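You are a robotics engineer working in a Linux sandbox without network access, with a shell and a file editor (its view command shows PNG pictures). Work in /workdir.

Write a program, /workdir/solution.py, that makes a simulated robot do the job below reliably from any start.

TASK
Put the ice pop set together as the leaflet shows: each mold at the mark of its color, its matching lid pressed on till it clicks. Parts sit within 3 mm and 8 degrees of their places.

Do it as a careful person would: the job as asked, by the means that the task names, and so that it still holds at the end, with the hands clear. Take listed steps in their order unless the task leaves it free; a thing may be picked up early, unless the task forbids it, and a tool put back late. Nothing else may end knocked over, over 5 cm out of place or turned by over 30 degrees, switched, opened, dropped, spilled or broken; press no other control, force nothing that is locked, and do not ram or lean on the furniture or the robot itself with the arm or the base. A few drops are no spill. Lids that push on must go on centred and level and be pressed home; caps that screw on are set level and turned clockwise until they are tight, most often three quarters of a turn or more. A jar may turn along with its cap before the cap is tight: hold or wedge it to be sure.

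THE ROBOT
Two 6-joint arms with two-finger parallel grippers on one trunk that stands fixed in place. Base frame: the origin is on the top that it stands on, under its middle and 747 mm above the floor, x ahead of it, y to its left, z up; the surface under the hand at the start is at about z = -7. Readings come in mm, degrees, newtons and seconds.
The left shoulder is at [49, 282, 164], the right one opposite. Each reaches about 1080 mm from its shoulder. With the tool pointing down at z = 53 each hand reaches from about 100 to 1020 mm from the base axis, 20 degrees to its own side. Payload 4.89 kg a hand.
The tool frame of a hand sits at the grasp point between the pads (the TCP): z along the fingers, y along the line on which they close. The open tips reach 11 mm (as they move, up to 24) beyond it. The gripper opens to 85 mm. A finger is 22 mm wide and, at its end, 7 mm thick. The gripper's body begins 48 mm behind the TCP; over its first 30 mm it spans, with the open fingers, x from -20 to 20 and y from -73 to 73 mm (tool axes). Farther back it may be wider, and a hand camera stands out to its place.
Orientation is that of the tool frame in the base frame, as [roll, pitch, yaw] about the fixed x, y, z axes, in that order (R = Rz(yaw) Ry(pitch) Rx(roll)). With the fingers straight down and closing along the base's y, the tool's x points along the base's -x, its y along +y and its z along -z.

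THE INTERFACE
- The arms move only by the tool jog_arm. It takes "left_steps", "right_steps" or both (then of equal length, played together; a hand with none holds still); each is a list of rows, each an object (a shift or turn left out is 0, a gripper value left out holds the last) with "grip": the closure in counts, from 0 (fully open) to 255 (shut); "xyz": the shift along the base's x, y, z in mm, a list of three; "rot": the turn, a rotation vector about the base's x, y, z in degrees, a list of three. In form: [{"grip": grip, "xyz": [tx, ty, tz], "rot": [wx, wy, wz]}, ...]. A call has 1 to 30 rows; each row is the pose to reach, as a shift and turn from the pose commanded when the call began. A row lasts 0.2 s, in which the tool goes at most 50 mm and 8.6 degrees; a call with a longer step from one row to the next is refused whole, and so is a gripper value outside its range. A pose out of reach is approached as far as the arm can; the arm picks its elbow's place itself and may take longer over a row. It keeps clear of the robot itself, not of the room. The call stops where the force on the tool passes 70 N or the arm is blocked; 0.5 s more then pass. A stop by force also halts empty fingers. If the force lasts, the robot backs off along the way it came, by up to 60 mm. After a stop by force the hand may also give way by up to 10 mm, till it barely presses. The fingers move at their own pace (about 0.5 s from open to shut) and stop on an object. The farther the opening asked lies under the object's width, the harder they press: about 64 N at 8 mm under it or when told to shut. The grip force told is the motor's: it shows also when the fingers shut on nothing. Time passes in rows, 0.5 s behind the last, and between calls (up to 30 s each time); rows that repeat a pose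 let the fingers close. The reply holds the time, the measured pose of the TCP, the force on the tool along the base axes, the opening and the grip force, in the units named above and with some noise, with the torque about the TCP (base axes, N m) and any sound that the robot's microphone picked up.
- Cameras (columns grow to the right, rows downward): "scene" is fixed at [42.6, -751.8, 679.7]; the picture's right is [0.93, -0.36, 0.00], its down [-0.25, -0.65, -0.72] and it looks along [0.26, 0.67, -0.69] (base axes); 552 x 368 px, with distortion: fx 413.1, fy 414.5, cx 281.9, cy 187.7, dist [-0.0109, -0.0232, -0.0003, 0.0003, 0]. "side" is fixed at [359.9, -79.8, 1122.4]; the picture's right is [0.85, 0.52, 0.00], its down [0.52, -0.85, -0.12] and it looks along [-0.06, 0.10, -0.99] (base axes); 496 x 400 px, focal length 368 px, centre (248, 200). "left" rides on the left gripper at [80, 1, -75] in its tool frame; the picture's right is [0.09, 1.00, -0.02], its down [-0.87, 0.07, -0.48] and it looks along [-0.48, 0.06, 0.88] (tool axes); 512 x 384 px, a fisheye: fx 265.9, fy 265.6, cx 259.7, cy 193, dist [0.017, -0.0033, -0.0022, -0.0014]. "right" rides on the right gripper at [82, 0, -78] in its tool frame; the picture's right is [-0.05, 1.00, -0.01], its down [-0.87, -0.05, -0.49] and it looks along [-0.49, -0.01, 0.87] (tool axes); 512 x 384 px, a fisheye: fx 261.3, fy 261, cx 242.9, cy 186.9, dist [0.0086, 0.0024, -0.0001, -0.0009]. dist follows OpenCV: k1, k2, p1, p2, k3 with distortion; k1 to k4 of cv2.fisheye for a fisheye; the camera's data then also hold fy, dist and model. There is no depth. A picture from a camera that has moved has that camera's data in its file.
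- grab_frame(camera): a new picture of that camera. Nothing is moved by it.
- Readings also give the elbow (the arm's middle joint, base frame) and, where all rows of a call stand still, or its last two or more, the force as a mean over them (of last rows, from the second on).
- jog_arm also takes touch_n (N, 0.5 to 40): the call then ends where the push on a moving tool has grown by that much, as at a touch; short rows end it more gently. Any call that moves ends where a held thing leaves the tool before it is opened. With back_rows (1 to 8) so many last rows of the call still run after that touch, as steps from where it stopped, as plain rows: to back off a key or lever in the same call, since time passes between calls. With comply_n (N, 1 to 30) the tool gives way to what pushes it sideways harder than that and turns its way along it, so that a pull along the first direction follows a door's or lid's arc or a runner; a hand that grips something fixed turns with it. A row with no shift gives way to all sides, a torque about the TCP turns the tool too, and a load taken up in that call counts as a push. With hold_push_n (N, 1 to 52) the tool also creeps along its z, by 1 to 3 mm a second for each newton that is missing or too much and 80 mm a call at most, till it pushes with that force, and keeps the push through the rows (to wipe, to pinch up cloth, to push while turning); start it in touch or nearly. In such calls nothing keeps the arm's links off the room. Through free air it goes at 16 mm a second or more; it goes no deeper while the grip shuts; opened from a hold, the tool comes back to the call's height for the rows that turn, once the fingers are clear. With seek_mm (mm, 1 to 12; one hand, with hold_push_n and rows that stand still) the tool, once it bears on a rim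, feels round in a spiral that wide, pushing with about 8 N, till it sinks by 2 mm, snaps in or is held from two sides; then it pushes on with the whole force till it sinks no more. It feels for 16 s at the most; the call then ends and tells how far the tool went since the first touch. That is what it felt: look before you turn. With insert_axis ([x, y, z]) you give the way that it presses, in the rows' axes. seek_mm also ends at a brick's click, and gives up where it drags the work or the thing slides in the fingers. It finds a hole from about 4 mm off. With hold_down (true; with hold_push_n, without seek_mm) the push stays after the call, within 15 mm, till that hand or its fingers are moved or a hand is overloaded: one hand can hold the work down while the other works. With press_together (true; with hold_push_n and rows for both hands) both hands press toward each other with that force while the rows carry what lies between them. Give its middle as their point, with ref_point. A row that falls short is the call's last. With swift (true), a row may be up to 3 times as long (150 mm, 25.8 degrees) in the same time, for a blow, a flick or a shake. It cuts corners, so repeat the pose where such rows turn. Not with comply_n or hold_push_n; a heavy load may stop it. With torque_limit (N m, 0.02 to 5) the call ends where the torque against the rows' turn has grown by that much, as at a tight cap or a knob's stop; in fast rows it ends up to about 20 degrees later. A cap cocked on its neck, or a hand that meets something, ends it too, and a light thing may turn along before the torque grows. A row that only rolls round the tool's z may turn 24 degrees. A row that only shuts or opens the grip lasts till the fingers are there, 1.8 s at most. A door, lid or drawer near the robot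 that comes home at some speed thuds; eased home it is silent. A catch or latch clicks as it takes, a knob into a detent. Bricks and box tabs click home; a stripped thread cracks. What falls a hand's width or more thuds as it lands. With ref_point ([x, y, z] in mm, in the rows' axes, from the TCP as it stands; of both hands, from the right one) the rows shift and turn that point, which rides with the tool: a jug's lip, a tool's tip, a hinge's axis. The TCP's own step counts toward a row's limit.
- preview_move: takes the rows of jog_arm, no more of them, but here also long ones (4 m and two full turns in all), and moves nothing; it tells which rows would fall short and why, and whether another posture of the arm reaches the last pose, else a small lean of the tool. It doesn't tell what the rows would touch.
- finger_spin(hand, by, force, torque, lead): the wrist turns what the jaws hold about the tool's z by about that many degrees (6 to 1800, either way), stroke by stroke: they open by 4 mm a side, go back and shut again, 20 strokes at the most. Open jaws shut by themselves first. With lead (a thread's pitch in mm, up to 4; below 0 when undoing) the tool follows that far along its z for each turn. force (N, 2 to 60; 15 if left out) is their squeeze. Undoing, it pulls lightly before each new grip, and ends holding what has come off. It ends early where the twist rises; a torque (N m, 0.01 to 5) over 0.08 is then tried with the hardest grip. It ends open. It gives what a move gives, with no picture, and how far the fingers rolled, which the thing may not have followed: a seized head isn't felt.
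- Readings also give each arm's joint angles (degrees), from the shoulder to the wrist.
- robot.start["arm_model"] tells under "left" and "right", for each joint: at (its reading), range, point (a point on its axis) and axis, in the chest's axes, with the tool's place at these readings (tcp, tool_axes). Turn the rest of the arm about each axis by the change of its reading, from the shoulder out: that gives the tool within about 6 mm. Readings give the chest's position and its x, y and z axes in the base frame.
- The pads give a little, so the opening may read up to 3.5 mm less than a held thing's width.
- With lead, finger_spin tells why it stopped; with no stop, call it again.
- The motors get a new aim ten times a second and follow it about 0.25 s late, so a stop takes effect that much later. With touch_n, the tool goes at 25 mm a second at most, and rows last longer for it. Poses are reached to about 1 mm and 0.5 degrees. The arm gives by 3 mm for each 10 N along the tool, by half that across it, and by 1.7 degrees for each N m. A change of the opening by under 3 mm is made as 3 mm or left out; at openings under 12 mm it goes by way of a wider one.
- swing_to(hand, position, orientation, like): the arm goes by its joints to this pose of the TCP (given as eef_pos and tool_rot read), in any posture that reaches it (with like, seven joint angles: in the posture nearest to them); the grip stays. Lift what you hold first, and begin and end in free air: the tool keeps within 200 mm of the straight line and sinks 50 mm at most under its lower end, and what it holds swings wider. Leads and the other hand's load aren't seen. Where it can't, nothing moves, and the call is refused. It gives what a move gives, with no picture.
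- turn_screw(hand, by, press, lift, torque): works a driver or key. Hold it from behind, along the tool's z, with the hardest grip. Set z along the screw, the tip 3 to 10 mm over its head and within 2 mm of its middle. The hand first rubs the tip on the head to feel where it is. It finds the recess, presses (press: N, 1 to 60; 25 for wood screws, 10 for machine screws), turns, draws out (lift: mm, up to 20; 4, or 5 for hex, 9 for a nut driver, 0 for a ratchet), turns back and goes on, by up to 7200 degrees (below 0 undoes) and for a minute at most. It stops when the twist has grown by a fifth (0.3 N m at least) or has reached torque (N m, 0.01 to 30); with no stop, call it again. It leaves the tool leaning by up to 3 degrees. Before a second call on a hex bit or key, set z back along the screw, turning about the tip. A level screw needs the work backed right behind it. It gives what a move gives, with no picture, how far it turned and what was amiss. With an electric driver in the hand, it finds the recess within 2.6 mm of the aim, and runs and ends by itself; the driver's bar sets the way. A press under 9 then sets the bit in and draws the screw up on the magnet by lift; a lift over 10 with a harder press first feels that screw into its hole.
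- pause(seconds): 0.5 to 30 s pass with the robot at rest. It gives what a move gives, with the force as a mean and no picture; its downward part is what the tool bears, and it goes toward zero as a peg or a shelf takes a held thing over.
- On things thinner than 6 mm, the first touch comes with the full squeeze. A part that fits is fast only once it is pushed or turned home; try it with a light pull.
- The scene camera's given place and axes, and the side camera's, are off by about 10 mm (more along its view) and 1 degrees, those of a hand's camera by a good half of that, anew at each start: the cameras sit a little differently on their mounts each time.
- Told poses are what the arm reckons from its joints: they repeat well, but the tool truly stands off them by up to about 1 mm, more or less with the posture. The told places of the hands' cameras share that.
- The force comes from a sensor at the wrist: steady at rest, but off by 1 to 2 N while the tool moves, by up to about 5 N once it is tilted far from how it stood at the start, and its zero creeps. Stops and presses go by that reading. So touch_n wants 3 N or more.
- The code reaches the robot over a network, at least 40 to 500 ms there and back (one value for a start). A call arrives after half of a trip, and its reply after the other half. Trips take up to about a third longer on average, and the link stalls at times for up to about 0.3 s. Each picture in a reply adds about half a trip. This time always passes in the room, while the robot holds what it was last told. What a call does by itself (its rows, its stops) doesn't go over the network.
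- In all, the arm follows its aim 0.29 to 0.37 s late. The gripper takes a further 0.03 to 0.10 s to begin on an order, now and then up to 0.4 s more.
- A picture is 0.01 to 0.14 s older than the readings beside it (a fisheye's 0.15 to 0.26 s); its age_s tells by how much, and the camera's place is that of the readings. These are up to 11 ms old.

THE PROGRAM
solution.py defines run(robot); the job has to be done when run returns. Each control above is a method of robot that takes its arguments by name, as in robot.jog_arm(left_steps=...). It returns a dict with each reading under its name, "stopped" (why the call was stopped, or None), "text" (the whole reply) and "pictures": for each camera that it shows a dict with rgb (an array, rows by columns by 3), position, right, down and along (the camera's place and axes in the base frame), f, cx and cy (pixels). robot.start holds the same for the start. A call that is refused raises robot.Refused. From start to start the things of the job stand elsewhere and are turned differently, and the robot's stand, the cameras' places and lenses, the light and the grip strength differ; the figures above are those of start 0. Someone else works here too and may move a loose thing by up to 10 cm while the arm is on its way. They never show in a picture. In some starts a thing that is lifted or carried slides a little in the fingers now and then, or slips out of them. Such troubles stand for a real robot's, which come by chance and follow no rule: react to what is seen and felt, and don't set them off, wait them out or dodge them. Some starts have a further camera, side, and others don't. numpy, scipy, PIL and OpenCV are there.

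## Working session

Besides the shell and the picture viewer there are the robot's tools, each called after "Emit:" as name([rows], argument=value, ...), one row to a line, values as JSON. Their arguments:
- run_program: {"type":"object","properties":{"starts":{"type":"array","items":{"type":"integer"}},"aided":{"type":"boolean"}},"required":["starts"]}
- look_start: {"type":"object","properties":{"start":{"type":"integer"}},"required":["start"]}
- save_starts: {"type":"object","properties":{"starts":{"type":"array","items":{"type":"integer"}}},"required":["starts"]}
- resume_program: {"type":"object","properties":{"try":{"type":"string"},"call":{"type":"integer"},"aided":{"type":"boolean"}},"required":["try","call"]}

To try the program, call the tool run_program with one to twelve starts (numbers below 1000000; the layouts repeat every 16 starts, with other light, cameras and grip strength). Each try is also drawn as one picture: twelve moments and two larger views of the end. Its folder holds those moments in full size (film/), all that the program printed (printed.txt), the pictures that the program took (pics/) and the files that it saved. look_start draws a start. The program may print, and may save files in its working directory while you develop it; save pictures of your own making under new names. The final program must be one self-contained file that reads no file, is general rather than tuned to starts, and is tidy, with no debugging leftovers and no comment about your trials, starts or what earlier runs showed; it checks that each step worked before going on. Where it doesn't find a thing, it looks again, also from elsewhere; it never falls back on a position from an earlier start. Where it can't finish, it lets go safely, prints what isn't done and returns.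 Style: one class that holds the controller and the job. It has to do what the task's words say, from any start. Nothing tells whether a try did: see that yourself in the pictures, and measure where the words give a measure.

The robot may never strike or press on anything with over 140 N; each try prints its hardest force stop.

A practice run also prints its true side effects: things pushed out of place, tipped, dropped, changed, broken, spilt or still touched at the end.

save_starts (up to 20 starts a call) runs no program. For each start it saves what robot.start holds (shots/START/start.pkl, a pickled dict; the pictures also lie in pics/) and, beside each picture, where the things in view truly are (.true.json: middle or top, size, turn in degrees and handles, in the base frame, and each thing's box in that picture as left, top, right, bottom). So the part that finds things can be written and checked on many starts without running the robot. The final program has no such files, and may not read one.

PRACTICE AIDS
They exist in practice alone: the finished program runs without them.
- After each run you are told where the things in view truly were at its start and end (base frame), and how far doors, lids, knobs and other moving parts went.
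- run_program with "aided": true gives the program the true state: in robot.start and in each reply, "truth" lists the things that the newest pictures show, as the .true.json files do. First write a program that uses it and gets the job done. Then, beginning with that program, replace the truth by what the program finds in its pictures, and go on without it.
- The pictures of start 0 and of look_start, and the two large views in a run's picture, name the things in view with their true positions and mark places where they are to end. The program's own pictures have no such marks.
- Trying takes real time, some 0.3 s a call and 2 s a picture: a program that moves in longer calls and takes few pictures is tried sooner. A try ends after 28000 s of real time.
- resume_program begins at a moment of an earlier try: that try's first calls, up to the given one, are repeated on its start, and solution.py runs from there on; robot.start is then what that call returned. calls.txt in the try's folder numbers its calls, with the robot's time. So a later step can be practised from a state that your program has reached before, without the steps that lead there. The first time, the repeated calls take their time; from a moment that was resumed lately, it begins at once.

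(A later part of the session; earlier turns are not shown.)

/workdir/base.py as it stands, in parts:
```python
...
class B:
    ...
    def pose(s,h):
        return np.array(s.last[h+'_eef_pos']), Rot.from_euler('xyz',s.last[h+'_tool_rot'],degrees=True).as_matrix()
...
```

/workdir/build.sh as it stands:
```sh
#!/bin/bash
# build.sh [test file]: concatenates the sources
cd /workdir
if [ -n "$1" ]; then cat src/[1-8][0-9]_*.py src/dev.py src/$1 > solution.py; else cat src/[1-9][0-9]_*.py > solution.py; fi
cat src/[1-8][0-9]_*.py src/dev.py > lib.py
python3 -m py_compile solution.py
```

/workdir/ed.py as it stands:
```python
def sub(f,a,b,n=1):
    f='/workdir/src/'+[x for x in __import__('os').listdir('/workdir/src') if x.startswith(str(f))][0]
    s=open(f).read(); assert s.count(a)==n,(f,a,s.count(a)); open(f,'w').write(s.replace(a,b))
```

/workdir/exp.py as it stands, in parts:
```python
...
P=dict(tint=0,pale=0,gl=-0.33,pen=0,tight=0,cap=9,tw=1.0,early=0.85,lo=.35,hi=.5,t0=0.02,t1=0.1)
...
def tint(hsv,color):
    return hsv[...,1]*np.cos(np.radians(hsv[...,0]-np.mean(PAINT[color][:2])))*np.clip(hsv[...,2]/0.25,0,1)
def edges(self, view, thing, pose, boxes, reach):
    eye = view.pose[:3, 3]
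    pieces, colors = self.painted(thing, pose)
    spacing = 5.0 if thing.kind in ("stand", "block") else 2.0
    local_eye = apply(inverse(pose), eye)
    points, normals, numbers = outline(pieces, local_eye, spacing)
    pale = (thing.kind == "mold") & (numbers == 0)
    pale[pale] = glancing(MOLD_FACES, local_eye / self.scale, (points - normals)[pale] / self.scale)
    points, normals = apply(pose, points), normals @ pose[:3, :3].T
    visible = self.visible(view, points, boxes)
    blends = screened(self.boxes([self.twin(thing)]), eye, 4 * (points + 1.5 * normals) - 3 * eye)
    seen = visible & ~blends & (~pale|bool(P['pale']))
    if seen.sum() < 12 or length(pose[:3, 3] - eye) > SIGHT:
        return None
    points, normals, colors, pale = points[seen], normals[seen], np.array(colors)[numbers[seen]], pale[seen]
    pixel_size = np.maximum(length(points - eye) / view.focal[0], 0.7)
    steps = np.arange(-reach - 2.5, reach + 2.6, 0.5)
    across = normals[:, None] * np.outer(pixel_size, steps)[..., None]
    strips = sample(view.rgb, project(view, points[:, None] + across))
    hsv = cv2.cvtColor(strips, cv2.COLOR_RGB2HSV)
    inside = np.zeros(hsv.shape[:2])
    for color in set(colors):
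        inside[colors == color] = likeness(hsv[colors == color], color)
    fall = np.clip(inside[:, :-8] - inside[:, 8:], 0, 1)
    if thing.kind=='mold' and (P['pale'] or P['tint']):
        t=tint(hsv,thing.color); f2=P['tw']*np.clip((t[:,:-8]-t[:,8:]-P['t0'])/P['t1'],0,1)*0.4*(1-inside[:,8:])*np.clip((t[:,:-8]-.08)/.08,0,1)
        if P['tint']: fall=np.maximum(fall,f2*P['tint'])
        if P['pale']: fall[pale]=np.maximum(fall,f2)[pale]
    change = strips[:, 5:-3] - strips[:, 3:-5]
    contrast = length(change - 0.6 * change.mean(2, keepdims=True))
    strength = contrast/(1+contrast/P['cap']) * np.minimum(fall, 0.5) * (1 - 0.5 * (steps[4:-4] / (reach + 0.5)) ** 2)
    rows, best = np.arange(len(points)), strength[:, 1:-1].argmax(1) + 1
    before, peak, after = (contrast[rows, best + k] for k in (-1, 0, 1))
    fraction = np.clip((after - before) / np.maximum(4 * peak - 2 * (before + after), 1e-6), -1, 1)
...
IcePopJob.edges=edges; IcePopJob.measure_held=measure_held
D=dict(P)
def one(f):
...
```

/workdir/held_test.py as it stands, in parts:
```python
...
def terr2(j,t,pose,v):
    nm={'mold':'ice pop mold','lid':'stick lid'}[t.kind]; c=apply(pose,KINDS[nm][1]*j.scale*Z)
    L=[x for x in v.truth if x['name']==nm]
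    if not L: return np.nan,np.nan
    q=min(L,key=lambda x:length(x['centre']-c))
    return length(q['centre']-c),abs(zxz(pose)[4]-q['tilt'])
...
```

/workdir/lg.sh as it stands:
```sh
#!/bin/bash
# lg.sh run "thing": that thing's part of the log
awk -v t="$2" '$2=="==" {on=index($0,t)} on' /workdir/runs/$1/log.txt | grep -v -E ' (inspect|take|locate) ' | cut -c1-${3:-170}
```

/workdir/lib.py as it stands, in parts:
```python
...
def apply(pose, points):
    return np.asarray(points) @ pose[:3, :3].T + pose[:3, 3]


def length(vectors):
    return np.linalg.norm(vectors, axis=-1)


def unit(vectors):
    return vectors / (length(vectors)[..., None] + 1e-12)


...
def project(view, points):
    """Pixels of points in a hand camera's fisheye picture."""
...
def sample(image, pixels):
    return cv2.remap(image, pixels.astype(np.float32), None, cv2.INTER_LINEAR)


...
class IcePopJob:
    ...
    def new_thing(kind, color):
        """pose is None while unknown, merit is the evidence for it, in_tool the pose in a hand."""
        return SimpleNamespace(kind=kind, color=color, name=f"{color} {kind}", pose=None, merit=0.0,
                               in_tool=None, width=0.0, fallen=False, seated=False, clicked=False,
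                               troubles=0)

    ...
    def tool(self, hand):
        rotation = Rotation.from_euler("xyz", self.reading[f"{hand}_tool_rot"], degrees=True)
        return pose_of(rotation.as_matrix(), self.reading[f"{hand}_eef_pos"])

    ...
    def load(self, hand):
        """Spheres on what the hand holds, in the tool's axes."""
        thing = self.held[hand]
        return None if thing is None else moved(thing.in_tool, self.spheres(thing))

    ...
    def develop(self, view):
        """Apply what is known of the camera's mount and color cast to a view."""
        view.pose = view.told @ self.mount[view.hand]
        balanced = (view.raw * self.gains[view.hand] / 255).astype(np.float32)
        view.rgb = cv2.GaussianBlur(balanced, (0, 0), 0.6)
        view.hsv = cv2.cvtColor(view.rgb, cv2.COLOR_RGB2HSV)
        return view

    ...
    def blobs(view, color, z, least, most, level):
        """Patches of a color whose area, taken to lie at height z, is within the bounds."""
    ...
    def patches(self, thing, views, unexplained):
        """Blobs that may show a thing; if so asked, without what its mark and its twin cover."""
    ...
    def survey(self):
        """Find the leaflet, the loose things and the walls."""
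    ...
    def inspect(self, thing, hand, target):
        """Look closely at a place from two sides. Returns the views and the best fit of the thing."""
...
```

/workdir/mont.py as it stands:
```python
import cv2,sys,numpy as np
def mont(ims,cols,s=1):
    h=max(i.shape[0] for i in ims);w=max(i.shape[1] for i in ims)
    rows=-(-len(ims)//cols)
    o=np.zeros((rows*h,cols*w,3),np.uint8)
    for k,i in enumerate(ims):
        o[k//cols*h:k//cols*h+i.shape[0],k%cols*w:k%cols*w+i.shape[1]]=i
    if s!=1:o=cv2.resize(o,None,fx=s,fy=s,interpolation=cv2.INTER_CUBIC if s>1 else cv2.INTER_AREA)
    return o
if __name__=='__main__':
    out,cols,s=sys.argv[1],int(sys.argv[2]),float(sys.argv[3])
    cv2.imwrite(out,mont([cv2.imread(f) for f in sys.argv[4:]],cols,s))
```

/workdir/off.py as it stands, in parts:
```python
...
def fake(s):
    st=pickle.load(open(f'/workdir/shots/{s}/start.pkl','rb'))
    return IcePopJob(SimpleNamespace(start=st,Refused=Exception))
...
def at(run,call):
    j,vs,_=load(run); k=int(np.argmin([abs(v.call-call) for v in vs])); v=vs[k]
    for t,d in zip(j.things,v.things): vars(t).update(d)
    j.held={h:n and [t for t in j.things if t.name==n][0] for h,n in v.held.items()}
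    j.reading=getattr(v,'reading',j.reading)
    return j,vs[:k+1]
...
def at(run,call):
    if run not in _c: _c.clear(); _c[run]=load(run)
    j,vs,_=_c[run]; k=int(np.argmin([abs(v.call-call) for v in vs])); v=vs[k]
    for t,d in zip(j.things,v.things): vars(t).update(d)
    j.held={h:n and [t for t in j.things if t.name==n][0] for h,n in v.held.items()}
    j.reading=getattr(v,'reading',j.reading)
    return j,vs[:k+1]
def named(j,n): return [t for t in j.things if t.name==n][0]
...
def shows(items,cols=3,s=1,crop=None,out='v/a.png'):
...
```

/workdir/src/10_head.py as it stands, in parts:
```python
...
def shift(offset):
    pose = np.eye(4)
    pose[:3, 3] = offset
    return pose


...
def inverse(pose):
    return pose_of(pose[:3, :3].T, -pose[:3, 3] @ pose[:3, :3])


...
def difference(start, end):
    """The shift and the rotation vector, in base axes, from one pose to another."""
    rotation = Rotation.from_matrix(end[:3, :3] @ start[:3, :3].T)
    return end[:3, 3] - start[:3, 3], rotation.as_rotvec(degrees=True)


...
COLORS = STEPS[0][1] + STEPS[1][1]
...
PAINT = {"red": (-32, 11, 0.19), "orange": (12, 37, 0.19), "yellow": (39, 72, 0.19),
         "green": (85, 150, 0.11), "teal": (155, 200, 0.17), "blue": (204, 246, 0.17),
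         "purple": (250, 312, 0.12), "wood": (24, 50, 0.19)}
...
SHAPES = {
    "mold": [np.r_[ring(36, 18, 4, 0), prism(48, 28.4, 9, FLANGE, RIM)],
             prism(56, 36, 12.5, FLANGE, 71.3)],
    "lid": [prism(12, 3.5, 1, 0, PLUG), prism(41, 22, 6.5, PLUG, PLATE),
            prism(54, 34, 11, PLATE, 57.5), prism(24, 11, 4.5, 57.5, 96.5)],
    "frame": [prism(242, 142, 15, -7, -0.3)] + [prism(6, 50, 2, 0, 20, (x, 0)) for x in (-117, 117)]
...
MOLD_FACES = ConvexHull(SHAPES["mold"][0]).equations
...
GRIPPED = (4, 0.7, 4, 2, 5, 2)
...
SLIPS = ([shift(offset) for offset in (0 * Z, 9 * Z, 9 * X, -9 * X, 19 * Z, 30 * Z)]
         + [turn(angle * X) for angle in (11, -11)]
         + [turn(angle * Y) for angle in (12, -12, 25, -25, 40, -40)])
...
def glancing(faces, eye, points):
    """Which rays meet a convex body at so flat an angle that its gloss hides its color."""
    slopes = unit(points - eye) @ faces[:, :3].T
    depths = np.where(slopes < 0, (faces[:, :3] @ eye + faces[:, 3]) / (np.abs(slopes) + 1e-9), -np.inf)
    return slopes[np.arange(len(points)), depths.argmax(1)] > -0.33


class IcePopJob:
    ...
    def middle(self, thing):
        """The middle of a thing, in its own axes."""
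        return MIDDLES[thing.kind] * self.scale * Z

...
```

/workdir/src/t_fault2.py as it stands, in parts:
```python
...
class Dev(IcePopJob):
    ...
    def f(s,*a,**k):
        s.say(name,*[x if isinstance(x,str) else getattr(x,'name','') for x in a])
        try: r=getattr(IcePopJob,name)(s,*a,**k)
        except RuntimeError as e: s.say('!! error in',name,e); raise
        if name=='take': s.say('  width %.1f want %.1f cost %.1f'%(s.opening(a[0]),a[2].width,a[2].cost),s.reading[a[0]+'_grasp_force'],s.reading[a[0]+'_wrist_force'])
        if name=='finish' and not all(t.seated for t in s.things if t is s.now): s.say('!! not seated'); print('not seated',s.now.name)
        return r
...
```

```bash
cd /workdir && cat > b.py <<'EOF'
import pickle,numpy as np,sys,collections
R=pickle.load(open('/tmp/exp.res','rb')); G=collections.defaultdict(list)
for r in R: G[r[1:5]].append(r)
for k,rs in G.items():
    if k[2] in sys.argv[1:] and any(r[8]>4 or r[9]>5 or not r[5] for r in rs): print(*k,'%.0f/%.0f |'%rs[0][6:8],*['%.0f/%.0f%s'%(r[8],r[9],'' if r[5] else 'x') for r in rs])
EOF
python3 b.py hand_over
```

```text
013_start0 157 hand_over purple mold 1/0 | 1/1 1/1 4/9 1/0 3/8 1/0
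013_start1 214 hand_over blue mold 1/4 | 0/2 0/2 3/7 3/7 3/7 0/1
013_start1 274 hand_over green mold 3/19 | 1/1 1/1 4/8 5/9 4/9 4/8
013_start13 217 hand_over blue mold 1/2 | 0/2 0/2 3/7 3/7 2/4 0/2
013_start13 357 hand_over yellow mold 1/1 | 1/1 8/16 0/0 0/0 0/0 8/16
013_start13 373 hand_over yellow mold 8/16 | 8/16 8/16 8/16 8/15 8/15 8/16
013_start18 166 hand_over purple mold 1/2 | 1/2 1/2 4/7 1/2 1/2 1/2
013_start6 350 hand_over yellow mold 6/9 | 7/10 6/7 6/7 1/2 1/2 1/1
013_start7 296 hand_over green mold 3/18 | 2/3 2/3 4/9 4/9 4/9 2/3
013_start7 357 hand_over yellow mold 2/0 | 3/1 3/1 3/1 4/0 3/1 2/7
013_start7 477 hand_over red mold 2/1 | 2/1 2/1 2/2 2/2 5/10 2/1
014_start20 211 hand_over blue mold 0/1 | 1/1 1/1 1/1 1/1 4/9 1/1
014_start24 213 hand_over blue mold 1/0 | 1/2 1/2 1/2 4/8 1/3 1/1
014_start26 281 hand_over green mold 1/1 | 1/2 1/2 3/9 3/7 3/7 1/2
014_start26 338 hand_over yellow mold 1/1 | 6/9 1/1 1/1 1/1 1/1 2/1
014_start6 328 hand_over yellow mold 3/6 | 6/8 1/0 1/0 1/2 1/2 2/1
015_start22 296 hand_over green mold 2/1 | 4/5 4/5 1/0 1/0 1/0 1/1
015_start22 362 hand_over yellow mold 4/7 | 4/4 4/4 3/3 2/2 2/2 5/1
015_start27 214 hand_over blue mold 1/1 | 1/1 1/1 0/1 1/0 5/5 1/0
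015_start27 275 hand_over green mold 1/2 | 2/2 2/2 1/2 1/2 4/6 1/1
015_start30 435 hand_over orange mold 7/2 | 1/1 1/1 1/1 1/1 1/1 5/6
015_start46 278 hand_over green mold 1/1 | 1/1 1/1 1/1 1/1 4/5 1/1
015_start46 463 hand_over red mold 2/2 | 1/0 1/0 5/4 5/5 5/7 1/0
017_start32 326 hand_over purple mold 6/7 | 5/8 5/8 5/8 5/8 5/8 2/1
017_start44 310 hand_over blue mold 3/0 | 1/1 1/1 3/6 1/2 3/5 1/0
017_start44 494 hand_over green mold 1/2 | 2/2 2/2 3/6 1/2 2/3 1/2
017_start53 292 hand_over purple mold 2/1 | 2/2 2/2 5/8 5/9 3/3 2/2
017_start53 707 hand_over orange mold 2/1 | 2/2 1/1 4/5 4/6 4/6 1/0
017_start53 760 hand_over red mold 1/1 | 2/2 2/2 5/8 5/8 4/5 1/2
019_start32 188 hand_over purple mold 1/2 | 1/3 1/3 4/7 3/4 3/5 1/2
019_start32 881 hand_over yellow mold 5/16 | 8/11 6/9 6/9 6/9 1/2 5/16x
019_start32 897 hand_over yellow mold 8/16 | 7/12 6/11 5/10 5/10 6/11 3/5
019_start39 302 hand_over blue mold 1/1 | 1/2 1/2 1/4 1/4 4/9 1/2
019_start39 401 hand_over blue mold 1/1 | 1/1 1/1 3/6 3/5 3/5 1/1
019_start39 695 hand_over orange mold 6/8 | 6/10 6/10 6/10 1/1 6/10 6/10
019_start44 698 hand_over orange mold 2/7 | 1/6 1/6 2/7x 2/7x 2/3 2/7x
019_start44 709 hand_over orange mold 1/6 | 1/6x 1/6x 1/6x 1/6x 1/1 1/6x
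019_start44 717 hand_over orange mold 1/6 | 1/6x 1/6x 1/6x 1/6x 1/2 1/6x
020_start34 370 hand_over yellow mold 1/1 | 4/2 5/6 0/2 1/0 0/2 1/1
020_start34 432 hand_over orange mold 0/0 | 4/2 4/5 1/0 1/0 1/0 1/2
020_start38 363 hand_over yellow mold 1/0 | 5/9 2/0 2/0 1/1 1/1 1/0
020_start42 186 hand_over purple mold 2/0 | 2/0 2/0 4/10 2/0 2/0 2/0
020_start51 304 hand_over green mold 2/4 | 2/4 2/4 4/7 4/7 4/7 2/3
020_start62 372 hand_over yellow mold 2/0 | 1/1 2/2 5/8 1/1 2/1 2/2
```

```bash
cd /workdir && python3 - <<'EOF'
s=open('exp.py').read()
s=s.replace("""    points, normals = apply(pose, points), normals @ pose[:3, :3].T
    visible""","""    foot=(thing.kind=='mold')&(points[:,2]<P['fz'])&(P['foot']<unit(local_eye)[2]<0)
    points, normals = apply(pose, points), normals @ pose[:3, :3].T
    visible""").replace("seen = visible & ~blends &","seen = visible & ~foot & ~blends &").replace("P=dict(","P=dict(foot=0,fz=1,")
s=s.replace("D=dict(P)","P.update(pen=.03,tight=3,pale=1,tint=1); D=dict(P)")
open('exp.py','w').write(s)
EOF
time python3 exp.py mold "foot=-.55" "foot=-.7" "foot=-.55,cap=.1" "foot=-.55,pen=.07" "foot=-.55,tight=5"; python3 b.py hand_over after set_in
```

```text
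{'foot': -0.55}
   mold hand_over 255 unseen 2 bad 27 -> 7 21 mean [1.33 1.39]
   mold after 250 unseen 0 bad 10 -> 3 20 mean [1.28 1.  ]
   mold set_in 225 unseen 0 bad 15 -> 3 11 mean [1.19 0.73]
{'foot': -0.7}
   mold hand_over 255 unseen 2 bad 27 -> 6 25 mean [1.33 1.37]
   mold after 250 unseen 0 bad 10 -> 3 21 mean [1.29 0.99]
   mold set_in 225 unseen 0 bad 15 -> 3 11 mean [1.19 0.73]
{'foot': -0.55, 'cap': 0.1}
   mold hand_over 255 unseen 1 bad 27 -> 7 20 mean [1.34 1.41]
   mold after 250 unseen 0 bad 10 -> 2 15 mean [1.24 0.97]
   mold set_in 225 unseen 0 bad 15 -> 3 12 mean [1.19 0.73]
{'foot': -0.55, 'pen': 0.07}
   mold hand_over 255 unseen 1 bad 27 -> 6 18 mean [1.3  1.37]
   mold after 250 unseen 0 bad 10 -> 2 18 mean [1.26 0.98]
   mold set_in 225 unseen 0 bad 15 -> 4 11 mean [1.21 0.74]
{'foot': -0.55, 'tight': 5}
   mold hand_over 255 unseen 2 bad 27 -> 7 22 mean [1.33 1.4 ]
   mold after 250 unseen 0 bad 10 -> 4 24 mean [1.3  0.99]
   mold set_in 225 unseen 0 bad 15 -> 3 12 mean [1.19 0.72]
013_start1 274 hand_over green mold 3/19 | 3/6 4/8 4/8 3/6 3/6
013_start13 373 hand_over yellow mold 8/16 | 8/15 2/4 8/15 8/15 8/16
013_start7 296 hand_over green mold 3/18 | 2/2 2/2 4/10 2/2 2/2
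013_start7 357 hand_over yellow mold 2/0 | 5/5 4/0 5/5 5/5 5/5
014_start26 358 set_in yellow mold 5/10 | 3/9 3/9 4/9 3/9 3/9
014_start6 340 after yellow mold 7/7 | 4/6 4/6 4/6 4/6 4/6
016_start35 526 hand_over orange mold 5/20 | 1/2 3/5 1/2 1/2 1/2
017_start32 326 hand_over purple mold 6/7 | 5/8 2/4 1/0 5/8 5/8
017_start32 338 after purple mold 6/8 | 4/8 4/8 4/8 4/8 4/8
017_start44 310 hand_over blue mold 3/0 | 3/5 3/5 4/5 3/5 3/5
017_start44 322 after blue mold 1/1 | 3/7 3/7 0/0 0/0 3/7
019_start39 695 hand_over orange mold 6/8 | 3/4 3/6 6/10 3/4 3/4
019_start44 698 hand_over orange mold 2/7 | 2/7x 2/7x 2/7x 1/4 2/7x
019_start44 709 hand_over orange mold 1/6 | 1/6x 1/6x 2/2 1/6x 1/6x
020_start34 444 after orange mold 3/0 | 2/0 2/0 2/0 2/0 4/0
020_start38 383 set_in yellow mold 5/9 | 5/8 5/8 5/8 5/8 5/8
020_start38 396 set_in yellow mold 5/9 | 3/2 3/2 3/2 6/5 3/2
020_start38 409 set_in yellow mold 5/9 | 5/8 5/8 5/6 5/8 5/6
real	8m3.412s
user	15m37.341s
sys	0m2.182s
```

```bash
cd /workdir && cat > mk_insp.py <<'EOF'
from off import *
import os
os.makedirs('/tmp/insp',exist_ok=True)
for run in sorted(glob.glob('runs/01[5-9]_*')+glob.glob('runs/0[2-9]*')):
    run=run[5:]
    if os.path.exists(f'/tmp/insp/{run}.pkl') or not os.path.exists(f'runs/{run}/survey.pkl'): continue
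    d=pickle.load(open(f'runs/{run}/survey.pkl','rb')); vs=d['views']; out=[]
    L=[l.split() for l in open(f'runs/{run}/log.txt')]
    for i,p in enumerate(L):
        if len(p)>3 and p[1]=='inspect' and p[3] in('mold','lid'):
            end=next((int(q[0]) for q in L[i+1:] if q[1] in('inspect','pick','sweep','locate','==')),10**9)
            two=[v for v in vs if int(p[0])<v['call']<=end][:2]
            if len(two)==2 and two[1]['truth']: out.append((two[1]['call'],'inspect',p[2]+' '+p[3],two))
    if out: pickle.dump((d['state'],out),open(f'/tmp/insp/{run}.pkl','wb'))
EOF
cat > insp_test.py <<'EOF'
from held_test import *
def icases(f):
    state,items=pickle.load(open(f,'rb')); j=fake(0); vars(j).update(state)
    for call,stage,name,views in items:
        views=[j.develop(SimpleNamespace(**v)) for v in views]; v=views[-1]
        for t,d in zip(j.things,v.things): vars(t).update({**vars(j.new_thing('a','b')),**d})
        j.held={h:n and named(j,n) for h,n in v.held.items()}; j.reading=v.reading
        yield j,call,named(j,name),views
def run_inspect(j,t,views):
    it=iter(views); j.park=lambda h:None; j.look=lambda *a:[next(it)]
    return j.inspect(t,views[0].hand,np.array([300.,0,0]))[1]
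def one(f):
    rows=[]
    for j,call,t,views in icases(f):
        fit=run_inspect(j,t,views)
        rows.append((f[10:-4],call,t.name,*((fit.score,*terr2(j,t,fit.pose,views[-1])) if fit else (0,np.nan,np.nan))))
    return rows
if __name__=='__main__':
    R=sum(Pool(2).map(one,sorted(glob.glob('/tmp/insp/*.pkl')),1),[]); pickle.dump(R,open('/tmp/insp_%s.res'%sys.argv[1],'wb'))
    for kind in('mold','lid'):
        A=np.array([r[3:] for r in R if kind in r[2]]); F=A[A[:,0]>0]
        print(kind,len(A),'found',len(F),'score %.3f p5 %.2f'%(F[:,0].mean(),np.percentile(F[:,0],5)),'bad',int(((F[:,1]>3.5)|(F[:,2]>5)).sum()),'very',int(((F[:,1]>10)|(F[:,2]>15)).sum()),'median',np.nanmedian(F[:,1:],0))
    if len(sys.argv)>2:
        B={r[:3]:r for r in pickle.load(open('/tmp/insp_%s.res'%sys.argv[2],'rb'))}
        cls=lambda r:0 if not r[3] else 1 if r[4]<3.5 and r[5]<5 else 2
        for r in R:
            if r[:3] in B and cls(r)!=cls(B[r[:3]]): print(*r[:3],np.round(B[r[:3]][3:],2),np.round(r[3:],2))
EOF
python3 mk_insp.py; time python3 insp_test.py base
```

```text
Still running in the background as job /tmp/bash_jobs.1000/c900e637bc5e (pid 7319).
```

```bash
cd /workdir && cat /tmp/bash_jobs.1000/c900e637bc5e/std{out,err}; cat > a.py <<'EOF'
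from off import *
j,vs=at('020_start45',840)
for v in vs[-3:]:
    p=project(v,np.array([[403,-670,3.],[403,-642,15],[403,-610,3],[440,-690,-5],[360,-690,-5],[440,-600,-5]])); print(v.call,p.round().tolist(),length(v.pose[:3,3]-[403,-642,0])); print(sample(v.hsv,p[None])[0])
shows([('020_start45',v.call) for v in vs[-3:]])
EOF
python3 a.py
```

```text
mold 253 found 239 score 0.922 p5 0.82 bad 6 very 0 median [0.93 0.4 ]
lid 279 found 241 score 0.942 p5 0.80 bad 3 very 2 median [0.86 0.3 ]

real	10m54.823s
user	21m10.187s
sys	0m1.127s
832 [[6.0, 218.0], [7.0, 220.0], [17.0, 221.0], [4.0, 230.0], [4.0, 202.0], [21.0, 235.0]] 807.9191492475518
[[ 2.37  0.72  0.53]
 [ 2.27  0.77  0.42]
 [ 4.14  0.7   0.53]
 [ 7.27  0.31  0.46]
 [ 7.04  0.29  0.52]
 [11.68  0.11  0.78]]
836 [[74.0, 220.0], [81.0, 222.0], [97.0, 223.0], [69.0, 236.0], [71.0, 198.0], [103.0, 242.0]] 527.0964186425961
[[2.92 0.71 0.68]
 [1.68 0.73 0.52]
 [2.56 0.67 0.71]
 [6.5  0.31 0.54]
 [7.38 0.29 0.61]
 [6.31 0.1  0.91]]
840 [[88.0, 73.0], [95.0, 75.0], [111.0, 81.0], [77.0, 89.0], [92.0, 51.0], [110.0, 102.0]] 506.5658294213874
[[3.42 0.69 0.62]
 [2.47 0.75 0.44]
 [3.84 0.64 0.65]
 [6.52 0.31 0.5 ]
 [7.55 0.3  0.57]
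 [6.08 0.1  0.82]]
```

View /workdir/v/a.png

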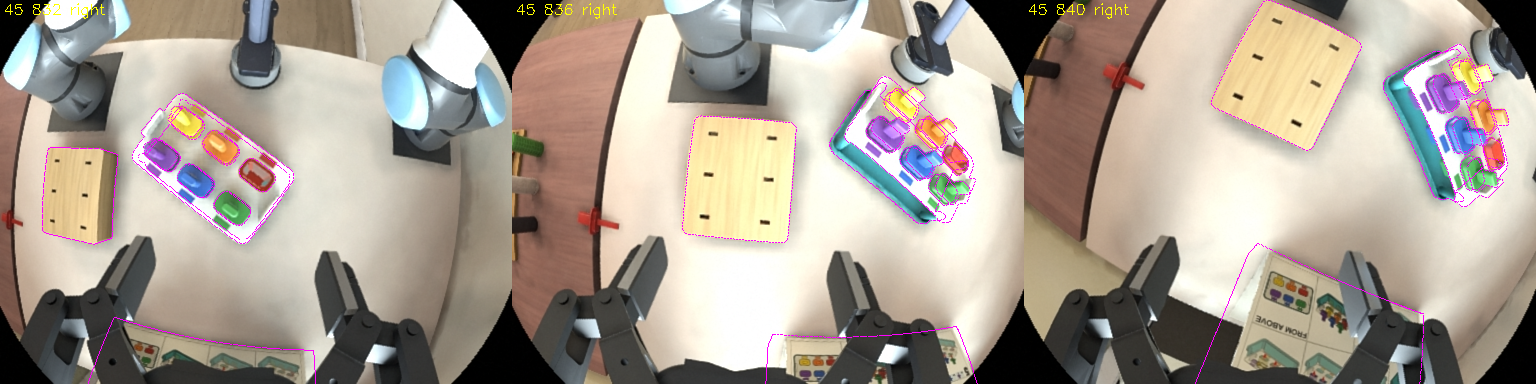

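```bash
cd /workdir && python3 - <<'EOF'
s=open('exp.py').read()
s=s.replace("if thing.kind=='mold' and (P['pale']","if thing.kind in('mold','lid') and (P['pale']").replace("*0.4*(1-inside[:,8:])","*0.4*(1-P['out']*inside[:,8:])").replace("P=dict(","P=dict(out=1,s0=.08,").replace("t[:,:-8]-.08)","t[:,:-8]-P['s0'])")
s=s.replace("P.update(pen=.03,tight=3,pale=1,tint=1)","P.update(pen=.05,tight=3,pale=1,tint=1,foot=-.6)")
open('exp.py','w').write(s)
EOF
time python3 exp.py mold,lid "" "out=0" "tint=0,pale=0,gl=9" "s0=-9"
```

```text
{}
   mold hand_over 255 unseen 1 bad 27 -> 5 18 mean [1.31 1.35]
   mold after 250 unseen 0 bad 10 -> 2 18 mean [1.26 0.97]
   mold set_in 225 unseen 0 bad 15 -> 3 11 mean [1.19 0.73]
   lid hand_over 164 unseen 0 bad 5 -> 0 2 mean [1.01 0.46]
   lid after 156 unseen 0 bad 0 -> 0 0 mean [0.92 0.28]
   lid set_in 225 unseen 7 bad 30 -> 12 14 mean [1.46 0.79]
{'out': 0}
   mold hand_over 255 unseen 2 bad 27 -> 8 24 mean [1.36 1.42]
   mold after 250 unseen 0 bad 10 -> 3 18 mean [1.27 0.97]
   mold set_in 225 unseen 0 bad 15 -> 3 12 mean [1.19 0.72]
   lid hand_over 164 unseen 0 bad 5 -> 0 2 mean [1.02 0.47]
   lid after 156 unseen 0 bad 0 -> 0 0 mean [0.92 0.28]
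   lid set_in 225 unseen 1 bad 30 -> 9 12 mean [1.38 0.87]
{'tint': 0, 'pale': 0, 'gl': 9}
   mold hand_over 255 unseen 1 bad 27 -> 8 26 mean [1.39 1.48]
   mold after 250 unseen 0 bad 10 -> 6 25 mean [1.37 1.16]
   mold set_in 225 unseen 0 bad 15 -> 4 12 mean [1.24 0.78]
   lid hand_over 164 unseen 0 bad 5 -> 0 1 mean [1.02 0.47]
   lid after 156 unseen 0 bad 0 -> 0 0 mean [0.93 0.28]
   lid set_in 225 unseen 6 bad 30 -> 10 13 mean [1.38 0.76]
{'s0': -9}
   mold hand_over 255 unseen 2 bad 27 -> 7 23 mean [1.33 1.38]
   mold after 250 unseen 0 bad 10 -> 2 17 mean [1.22 0.88]
   mold set_in 225 unseen 0 bad 15 -> 3 11 mean [1.17 0.71]
   lid hand_over 164 unseen 0 bad 5 -> 0 2 mean [1.02 0.45]
   lid after 156 unseen 0 bad 0 -> 0 0 mean [0.92 0.28]
   lid set_in 225 unseen 5 bad 30 -> 9 11 mean [1.35 0.78]
real	7m18.322s
user	14m25.523s
sys	0m1.906s
```

```bash
cd /workdir && grep -c 'def tint' src/10_head.py; python3 - <<'EOF'
from ed import sub
sub(10,"from scipy.spatial import ConvexHull\n","")
sub(10,"""MOLD_FACES = ConvexHull(SHAPES["mold"][0]).equations\n""","")
sub(10,'''def glancing(faces, eye, points):
    """Which rays meet a convex body at so flat an angle that its gloss hides its color."""
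    slopes = unit(points - eye) @ faces[:, :3].T
    depths = np.where(slopes < 0, (faces[:, :3] @ eye + faces[:, 3]) / (np.abs(slopes) + 1e-9), -np.inf)
    return slopes[np.arange(len(points)), depths.argmax(1)] > -0.33


''','')
sub(10,'''def outline(pieces''','''def tint(hsv, color):
    """How far pixels lean toward the color. This also tells on faces that gloss makes pale."""
    hue, saturation, value = np.moveaxis(hsv, -1, 0)
    return saturation * np.cos(np.radians(hue - np.mean(PAINT[color][:2]))) * np.minimum(4 * value, 1)


def outline(pieces''')
sub(30,'''        pale = (thing.kind == "mold") & (numbers == 0)
        pale[pale] = glancing(MOLD_FACES, local_eye / self.scale, (points - normals)[pale] / self.scale)
''','''        glossy_foot = (thing.kind == "mold" and -0.6 < unit(local_eye)[2] < 0) & (points[:, 2] < 1)
''')
sub(30,"visible & ~pale & ~blends","visible & ~glossy_foot & ~blends")
sub(30,'''        change = strips[:, 5:-3]''','''        if thing.color in COLORS:
            tints = tint(hsv, thing.color)
            fading = np.clip(4 * (tints[:, :-8] - tints[:, 8:] - 0.02), 0, 0.4)
            fall = np.maximum(fall, fading * (1 - inside[:, 8:]))
        change = strips[:, 5:-3]''')
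sub(30,'''        """Blobs that may show a thing; if so asked, without what its mark and its twin cover."""
        bounds = (250, 9000) if thing.color in COLORS else (12000, 70000)
        twin, found = self.twin(thing), []
''','''        """Blobs that may show a thing, even before a paler backdrop of its hue.

        If so asked, they leave out what its mark and its twin cover.
        """
        least, most = (250, 9000) if thing.color in COLORS else (12000, 70000)
        twin, z, found = self.twin(thing), self.table + 30, []
''')
sub(30,'''            found += self.blobs(view, thing.color, self.table + 30, *bounds, 0.35 + covered)
''','''            for backdrop in self.blobs(view, thing.color, z, most, np.inf, 0.35):
                saturation = view.hsv[..., 1]
                covered |= backdrop.mask & (saturation < np.median(saturation[backdrop.mask]) + 0.2)
            found += self.blobs(view, thing.color, z, least, most, 0.35 + covered)
''')
sub(60,'''        pads, fits = tool @ shift(14 * Z), []
        for slip in SLIPS:
            guess = pads @ slip @ inverse(pads) @ thing.pose
            fits.append(self.fit(thing, guess, views, GRIPPED, 12, tool[:3, :3]))
            if not fits[0].seen:
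                return
            if fits[-1].score > 0.85:
                break
        fit = max(fits, key=lambda fit: fit.score + 0.07 * (fit is fits[0]))
        if fit.score < (0.35 if fit is fits[0] else 0.5):
''','''        pads, middle, fits = tool @ shift(14 * Z), shift(self.middle(thing)), []
        for slip, reach in [(np.eye(4), 3), *product(SLIPS, [12])]:
            guess = pads @ slip @ inverse(pads) @ thing.pose
            fit = self.fit(thing, guess, views, GRIPPED, reach, tool[:3, :3])
            fit.doubt = min(length(difference(thing.pose @ middle, fit.pose @ middle)).sum() / 12, 1)
            fits.append(fit)
            if not fits[0].seen:
                return
            if fit.score > 0.85:
                break
        fit = max(fits, key=lambda fit: fit.score - 0.05 * fit.doubt)
        if fit.score < 0.35 + 0.15 * fit.doubt:
''')
sub(60," + 8 * thing.troubles * self.rng.normal()\n",'''
        if thing.troubles:
            heading += self.rng.uniform(-55, 55)
''')
EOF
./build.sh t_job.py && (python3 insp_test.py t1 base > /tmp/t1.out 2>&1 &) ; sleep 5; cat /tmp/t1.out
```

```text
0
```

Emit:
run_program(starts=[45,38,54,47], aided=true)

```text
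start 45: the program ran to its end; ended at 2016 s after 981 calls; force stops 0; side effects: none; picture: runs/021_start45/film.png
truly, at the start (base frame, mm): ice pop stand middle [233.0, -58.0, 33.0], turned -121.0 degrees; mold frame middle [478.0, -61.0, 17.0], turned -99.0 degrees; ice pop mold middle [302.0, 186.0, 12.0], turned 87.0 degrees; ice pop mold middle [489.0, 148.0, 12.0], turned -62.0 degrees; ice pop mold middle [203.0, 312.0, 12.0], turned -98.0 degrees; ice pop mold middle [487.0, 384.0, 12.0], turned -104.0 degrees; ice pop mold middle [523.0, 260.0, 12.0], turned 94.0 degrees; ice pop mold middle [334.0, 262.0, 12.0], turned -84.0 degrees; stick lid middle [403.0, -642.0, 1.0], turned 175.0 degrees; stick lid middle [417.0, -276.0, 16.0], turned 67.0 degrees; stick lid middle [303.0, -314.0, 56.0], turned 89.0 degrees; stick lid middle [233.0, -447.0, 56.0], turned -48.0 degrees; stick lid middle [552.0, -326.0, 16.0], turned 156.0 degrees; stick lid middle [239.0, -313.0, 56.0], turned 89.0 degrees; ice pop set leaflet middle [700.0, -54.0, 129.0], turned -94.0 degrees; drying block middle [302.0, -359.0, 26.0], turned -91.0 degrees
truly, at the end (base frame, mm): ice pop stand middle [235.0, -60.0, 33.0], turned -121.0 degrees; mold frame middle [234.0, -60.0, 79.0], turned -121.0 degrees; ice pop mold middle [243.0, 19.0, 53.0], turned 59.0 degrees; ice pop mold middle [205.0, -43.0, 53.0], turned 59.0 degrees; ice pop mold middle [167.0, -106.0, 53.0], turned 59.0 degrees; ice pop mold middle [299.0, -15.0, 53.0], turned 59.0 degrees; ice pop mold middle [262.0, -76.0, 53.0], turned 59.0 degrees; ice pop mold middle [224.0, -139.0, 53.0], turned 59.0 degrees; stick lid middle [243.0, 19.0, 91.0], turned -121.0 degrees; stick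 lid middle [205.0, -43.0, 91.0], turned 59.0 degrees; stick lid middle [167.0, -106.0, 91.0], turned -121.0 degrees; stick lid middle [299.0, -15.0, 91.0], turned -122.0 degrees; stick lid middle [262.0, -76.0, 91.0], turned -121.0 degrees; stick lid middle [224.0, -139.0, 91.0], turned -121.0 degrees; drying block middle [303.0, -359.0, 26.0], turned -91.0 degrees
yellow mold: the yellow mold has slipped from the left hand
red mold: the red mold has slipped from the left hand
not seated green lid
The set is put together.

start 38: the program ran to its end; ended at 1617 s after 865 calls; force stops 0; side effects: none; picture: runs/021_start38/film.png
truly, at the start (base frame, mm): ice pop stand middle [231.0, 14.0, 35.0], turned 162.0 degrees; mold frame middle [462.0, 32.0, 20.0], turned -91.0 degrees; ice pop mold middle [393.0, 286.0, 15.0], turned -83.0 degrees; ice pop mold middle [218.0, 215.0, 15.0], turned -101.0 degrees; ice pop mold middle [342.0, 210.0, 15.0], turned 88.0 degrees; ice pop mold middle [293.0, 423.0, 15.0], turned -84.0 degrees; ice pop mold middle [460.0, 392.0, 15.0], turned 81.0 degrees; ice pop mold middle [214.0, 326.0, 15.0], turned -82.0 degrees; stick lid middle [232.0, -349.0, 57.0], turned 94.0 degrees; stick lid middle [455.0, -229.0, 18.0], turned 143.0 degrees; stick lid middle [274.0, -180.0, 18.0], turned 18.0 degrees; stick lid middle [171.0, -344.0, 57.0], turned -101.0 degrees; stick lid middle [429.0, -369.0, 18.0], turned -25.0 degrees; stick lid middle [239.0, -261.0, 57.0], turned -87.0 degrees; ice pop set leaflet middle [687.0, 3.0, 141.0], turned -90.0 degrees
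truly, at the end (base frame, mm): ice pop stand middle [232.0, 11.0, 35.0], turned 161.0 degrees; mold frame middle [232.0, 11.0, 79.0], turned -19.0 degrees; ice pop mold middle [156.0, 3.0, 54.0], turned 161.0 degrees; ice pop mold middle [223.0, -18.0, 54.0], turned -19.0 degrees; ice pop mold middle [288.0, -41.0, 54.0], turned -18.0 degrees; ice pop mold middle [176.0, 63.0, 54.0], turned -17.0 degrees; ice pop mold middle [243.0, 41.0, 54.0], turned -19.0 degrees; ice pop mold middle [308.0, 19.0, 54.0], turned 161.0 degrees; stick lid middle [156.0, 3.0, 90.0], turned -19.0 degrees; stick lid middle [223.0, -18.0, 90.0], turned -18.0 degrees; stick lid middle [288.0, -41.0, 90.0], turned -19.0 degrees; stick lid middle [176.0, 63.0, 90.0], turned 163.0 degrees; stick lid middle [243.0, 41.0, 90.0], turned -18.0 degrees; stick lid middle [308.0, 19.0, 90.0], turned 161.0 degrees
not seated green lid
not seated red lid
The set is put together.

start 54: the program ran to its end; ended at 1852 s after 881 calls; force stops 0; side effects: none; picture: runs/021_start54/film.png
truly, at the start (base frame, mm): ice pop stand middle [231.0, 14.0, 35.0], turned 162.0 degrees; mold frame middle [462.0, 32.0, 20.0], turned -91.0 degrees; ice pop mold middle [393.0, 286.0, 15.0], turned -83.0 degrees; ice pop mold middle [218.0, 215.0, 15.0], turned -101.0 degrees; ice pop mold middle [342.0, 210.0, 15.0], turned 88.0 degrees; ice pop mold middle [293.0, 423.0, 15.0], turned -84.0 degrees; ice pop mold middle [460.0, 392.0, 15.0], turned 81.0 degrees; ice pop mold middle [214.0, 326.0, 15.0], turned -82.0 degrees; stick lid middle [232.0, -349.0, 57.0], turned 94.0 degrees; stick lid middle [454.0, -231.0, 18.0], turned 143.0 degrees; stick lid middle [273.0,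 -178.0, 18.0], turned 18.0 degrees; stick lid middle [171.0, -344.0, 57.0], turned -101.0 degrees; stick lid middle [430.0, -367.0, 18.0], turned -25.0 degrees; stick lid middle [239.0, -261.0, 57.0], turned -87.0 degrees; ice pop set leaflet middle [687.0, 3.0, 141.0], turned -90.0 degrees
truly, at the end (base frame, mm): ice pop stand middle [232.0, 13.0, 35.0], turned 161.0 degrees; mold frame middle [232.0, 13.0, 79.0], turned -19.0 degrees; ice pop mold middle [156.0, 5.0, 54.0], turned 161.0 degrees; ice pop mold middle [222.0, -17.0, 54.0], turned -19.0 degrees; ice pop mold middle [289.0, -40.0, 54.0], turned -18.0 degrees; ice pop mold middle [177.0, 65.0, 54.0], turned -19.0 degrees; ice pop mold middle [243.0, 42.0, 54.0], turned -19.0 degrees; ice pop mold middle [308.0, 20.0, 54.0], turned 161.0 degrees; stick lid middle [156.0, 5.0, 90.0], turned -19.0 degrees; stick lid middle [222.0, -17.0, 90.0], turned -19.0 degrees; stick lid middle [289.0, -40.0, 90.0], turned -18.0 degrees; stick lid middle [177.0, 65.0, 90.0], turned 160.0 degrees; stick lid middle [243.0, 42.0, 90.0], turned -20.0 degrees; stick lid middle [308.0, 20.0, 90.0], turned 161.0 degrees
green mold: the green mold isn't where it was
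not seated green lid
not seated red lid
The set is put together.

start 47: the program ran to its end; ended at 1624 s after 903 calls; force stops 0; side effects: none; picture: runs/021_start47/film.png
truly, at the start (base frame, mm): ice pop stand middle [254.0, 4.0, 32.0], turned 0.0 degrees; mold frame middle [488.0, 29.0, 17.0], turned -95.0 degrees; ice pop mold middle [403.0, 356.0, 13.0], turned -65.0 degrees; ice pop mold middle [212.0, 234.0, 13.0], turned -60.0 degrees; ice pop mold middle [309.0, 423.0, 13.0], turned -117.0 degrees; ice pop mold middle [500.0, 452.0, 13.0], turned -66.0 degrees; ice pop mold middle [490.0, 239.0, 13.0], turned -62.0 degrees; ice pop mold middle [262.0, 330.0, 13.0], turned -85.0 degrees; stick lid middle [379.0, -430.0, 16.0], turned -103.0 degrees; stick lid middle [427.0, -157.0, 16.0], turned -80.0 degrees; stick lid middle [188.0, -217.0, 16.0], turned -67.0 degrees; stick lid middle [282.0, -365.0, 16.0], turned 18.0 degrees; stick lid middle [545.0, -321.0, 16.0], turned 120.0 degrees; stick lid middle [388.0, -230.0, 52.0], turned 87.0 degrees; drying block middle [386.0, -271.0, 26.0], turned -93.0 degrees; ice pop set leaflet middle [718.0, 36.0, 129.0], turned -90.0 degrees
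truly, at the end (base frame, mm): ice pop stand middle [254.0, 5.0, 32.0], turned 0.0 degrees; mold frame middle [254.0, 5.0, 73.0], turned -180.0 degrees; ice pop mold middle [319.0, 36.0, 49.0], turned 1.0 degrees; ice pop mold middle [254.0, 35.0, 49.0], turned 0.0 degrees; ice pop mold middle [188.0, 35.0, 49.0], turned 0.0 degrees; ice pop mold middle [320.0, -24.0, 49.0], turned 179.0 degrees; ice pop mold middle [255.0, -24.0, 49.0], turned 0.0 degrees; ice pop mold middle [189.0, -25.0, 49.0], turned -179.0 degrees; stick lid middle [319.0, 36.0, 84.0], turned 1.0 degrees; stick lid middle [254.0, 35.0, 84.0], turned -178.0 degrees; stick lid middle [188.0, 35.0, 84.0], turned -179.0 degrees; stick lid middle [320.0, -24.0, 84.0], turned 0.0 degrees; stick lid middle [255.0, -24.0, 84.0], turned 0.0 degrees; stick lid middle [189.0, -25.0, 84.0], turned -180.0 degrees
white frame: the white frame isn't where it was
The set is put together.
```

```bash
cd /workdir && ./lg.sh 021_start45 "yellow mold" | grep -v 'fit measure' | head -24; ./lg.sh 021_start45 "red mold" | grep -v 'fit measure'| head -24; ./lg.sh 021_start45 "red lid" | grep -v 'fit measure'| head -24; cat /tmp/t1.out; grep -h -c 'slipped' runs/01[345]*/printed.txt runs/02*/printed.txt | tr '\n' ' '
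```

```text
349 == yellow mold
358 pick yellow mold
362   fit pick yellow mold score 1.00 seen 1.00 moved 1.2 0.0 err 1.2 0.1
367   width 46.7 want 47.0 cost 7.3 75.5 [0.8, 0.4, 1.5]
368 hand_over left  
369 !! thud stopped in row 13 (left hand): the held thing left the tool; the commanded pose is now the measured one [0.0, 0.4, 0.1] [-1.1, -0.3, 0.1]
369 !! arrive left at [-0.2, -27.7, 123.7, 83.5, 83.5, 128.7] other [-19.7, -21.1, 89.9, 68.9, 90.2, -19.5] goal [  9.34  15.05 134.27 163.27  34.32 -73.62]
369 !! error in hand_over the yellow mold has slipped from the left hand
386 pick yellow mold
390   fit pick yellow mold score 0.99 seen 1.00 moved 0.6 0.2 err 1.1 1.4
395   width 46.5 want 47.0 cost 5.6 75.5 [-0.5, -0.1, 0.1]
396 hand_over left  
403   fit hand_over yellow mold score 0.78 seen 0.81 moved 0.0 0.0 err 0.5 1.1
409   width 29.2 want 29.5 cost 0.0 76.2 [-1.2, -3.2, -0.5]
415 set_in right 
424   fit sight_seat white frame score 0.97 seen 0.94 moved 0.7 0.2 err 0.6 0.5
424   fit sight_seat white frame score 0.86 seen 0.65 moved 0.3 0.1 err 0.6 0.5
424   fit sight_seat white frame score 0.93 seen 0.94 moved 0.4 0.1 err 0.6 0.6
432   touch set_in {'step': 2, 'touch_n': 5} [0.1 0.4 8.9]
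432 finish right
438   fit finish yellow mold score 1.00 seen 0.82 moved 0.8 0.3 err 0.9 0.5
438   fit check_seated white frame score 0.95 seen 0.86 moved 0.1 0.0 err 0.5 0.6
501 == red mold
510 pick red mold
514   fit pick red mold score 0.87 seen 1.00 moved 0.3 0.3 err 1.0 0.5
519   width 46.7 want 47.0 cost 5.7 77.6 [0.0, 0.0, 0.6]
520 hand_over left  
521 !! thud stopped in row 7 (left hand): the held thing left the tool; the commanded pose is now the measured one [0.3, -0.4, 0.0] [-1.5, -0.2, 0.3]
521 !! arrive left at [19.3, -10.5, 128.3, 117.4, 79.8, -9.0] other [-20.0, -21.0, 89.9, 68.6, 89.7, -20.0] goal [ 19.28   9.2  124.59 145.84  59.16 -67.45]
521 !! error in hand_over the red mold has slipped from the left hand
537 pick red mold
541   fit pick red mold score 0.99 seen 1.00 moved 0.9 0.3 err 1.0 1.0
546   width 46.7 want 47.0 cost 5.6 77.9 [0.5, -0.5, 1.0]
547 hand_over left  
554   fit hand_over red mold score 0.83 seen 0.80 moved 0.0 0.0 err 0.9 0.8
560   width 29.2 want 29.5 cost 0.0 76.1 [-1.5, -2.0, -0.2]
566 set_in right 
574   fit sight_seat white frame score 0.98 seen 0.71 moved 0.5 0.2 err 0.6 0.6
574   fit sight_seat white frame score 0.97 seen 0.86 moved 0.4 0.0 err 0.9 0.5
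574   fit sight_seat white frame score 0.98 seen 0.86 moved 0.4 0.0 err 0.8 0.5
582   touch set_in {'step': 2, 'touch_n': 5} [-0.4  0.1  9.3]
582 finish right
588   fit finish red mold score 0.92 seen 0.81 moved 0.6 0.4 err 0.7 0.4
588   fit check_seated white frame score 0.96 seen 0.80 moved 0.4 0.0 err 0.6 0.5
893 == red lid
901 pick red lid
905   fit pick red lid score 0.91 seen 1.00 moved 0.5 0.2 err 18.7 172.4
910   width 22.3 want 24.9 cost 17.7 67.0 [-1.3, -1.1, 1.0]
911 lay_down right
911 !! noway lay_down right at [-54.4, -1.1, 133.0, 135.7, 90.8, 40.0] other [-10.2, -23.6, 91.3, 67.5, 90.1, -10.0] goal [ 54.23  57.56  45.58 118.38  88.31  -5.24]
914   touch lay_down {'step': 5, 'touch_n': 4} [-0.  -0.   7.5]
925 pick red lid
929   fit pick red lid score 0.89 seen 0.82 moved 0.6 0.0 err 18.7 148.3
934   width 12.4 want 12.5 cost 5.2 84.5 [0.5, 0.3, -1.0]
935 hand_over left  
942   fit hand_over red lid score 0.90 seen 1.00 moved 0.1 0.0 err 12.9 90.5
948   width 12.4 want 12.5 cost 0.0 84.5 [-1.1, -1.6, 0.2]
954 set_in right 
962   fit sight_seat white frame score 0.99 seen 0.75 moved 0.8 0.2 err 0.2 0.4
962   fit sight_seat white frame score 1.00 seen 0.70 moved 0.7 0.1 err 0.6 0.3
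962   fit sight_seat white frame score 1.00 seen 0.75 moved 0.7 0.1 err 0.6 0.2
970   touch set_in {'step': 2, 'touch_n': 5} [ 0.4  0.3 11. ]
970 finish right
971   push 15 None [244.5  20.7 128.7] [-3.1, -1.2, 15.6]
972   push 28 None [244.6  21.3 128.7] [-3.0, -3.7, 28.4]
973   push 40 None [244.7  21.5 128.5] [-4.7, -6.7, 41.0]
974 !! snap None [0.9, 0.7, -0.1] [-5.8, -7.9, 51.3]
974   push 52 None [244.7  21.4 127.5] [-5.8, -7.9, 51.3]
mold 253 found 241 score 0.893 p5 0.76 bad 11 very 0 median [0.96 0.4 ]
lid 279 found 242 score 0.948 p5 0.84 bad 4 very 3 median [0.86 0.3 ]
015_start22 336 green mold [0.65 2.9  3.9 ] [ 0.89  6.38 11.1 ]
015_start46 258 green mold [0.9  0.43 0.5 ] [0.83 3.59 1.5 ]
016_start35 1386 orange lid [ 0. nan nan] [ 0.63 59.08 11.1 ]
016_start35 1457 orange lid [ 0.65 79.89 74.8 ] [ 0. nan nan]
016_start35 1465 orange lid [ 0. nan nan] [  0.73 111.83   0.2 ]
016_start41 383 green mold [ 0. nan nan] [0.76 3.91 9.6 ]
017_start44 274 blue mold [ 0. nan nan] [0.82 1.66 1.9 ]
017_start44 290 blue mold [0.9  4.59 0.2 ] [0.99 0.7  0.9 ]
017_start44 475 green mold [0.82 5.45 0.1 ] [0.73 2.72 1.  ]
017_start53 740 red mold [0.87 1.19 0.4 ] [0.77 3.55 0.4 ]
019_start32 170 purple mold [0.9  0.66 0.4 ] [0.81 3.67 1.  ]
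019_start32 417 green mold [0.91 0.66 0.9 ] [ 0. nan nan]
019_start32 795 red mold [0.94 0.6  1.5 ] [0.71 6.57 6.9 ]
019_start32 819 red mold [0.95 0.97 0.8 ] [ 0. nan nan]
019_start44 179 purple mold [0.83 1.08 0.5 ] [ 0. nan nan]
019_start58 610 red mold [ 0. nan nan] [0.65 2.05 6.9 ]
020_start38 428 yellow mold [ 0. nan nan] [0.86 0.6  0.6 ]
020_start38 450 yellow mold [ 0. nan nan] [0.7  0.74 0.7 ]
0 1 0 0 0 0 0 1 0 0 0 0 2 1 1 0 0 0 0 0 0 0 0 0 0 0 0 0 0 0 2 0 0 
```

```bash
cd /workdir && cat > a.py <<'EOF'
from insp_test import *
ims=[]
for run,c in (('019_start32',417),('019_start32',795),('019_start44',179),('015_start46',258),('017_start53',740),('019_start32',170)):
    for j,call,t,views in icases(f'/tmp/insp/{run}.pkl'):
        if call==c:
            for v in views:
                bl=j.patches(t,[v],False); b=min(bl,key=lambda b:length(b.pixel-v.centre))
                x,y=b.pixel.astype(int); ims.append(cv2.resize(v.raw[max(y-62,0):y+62,x-62:x+62,::-1],(372,372),interpolation=cv2.INTER_CUBIC))
cv2.imwrite('v/a.png',mont(ims,4))
EOF
python3 a.py
```

```text
(no output)
```

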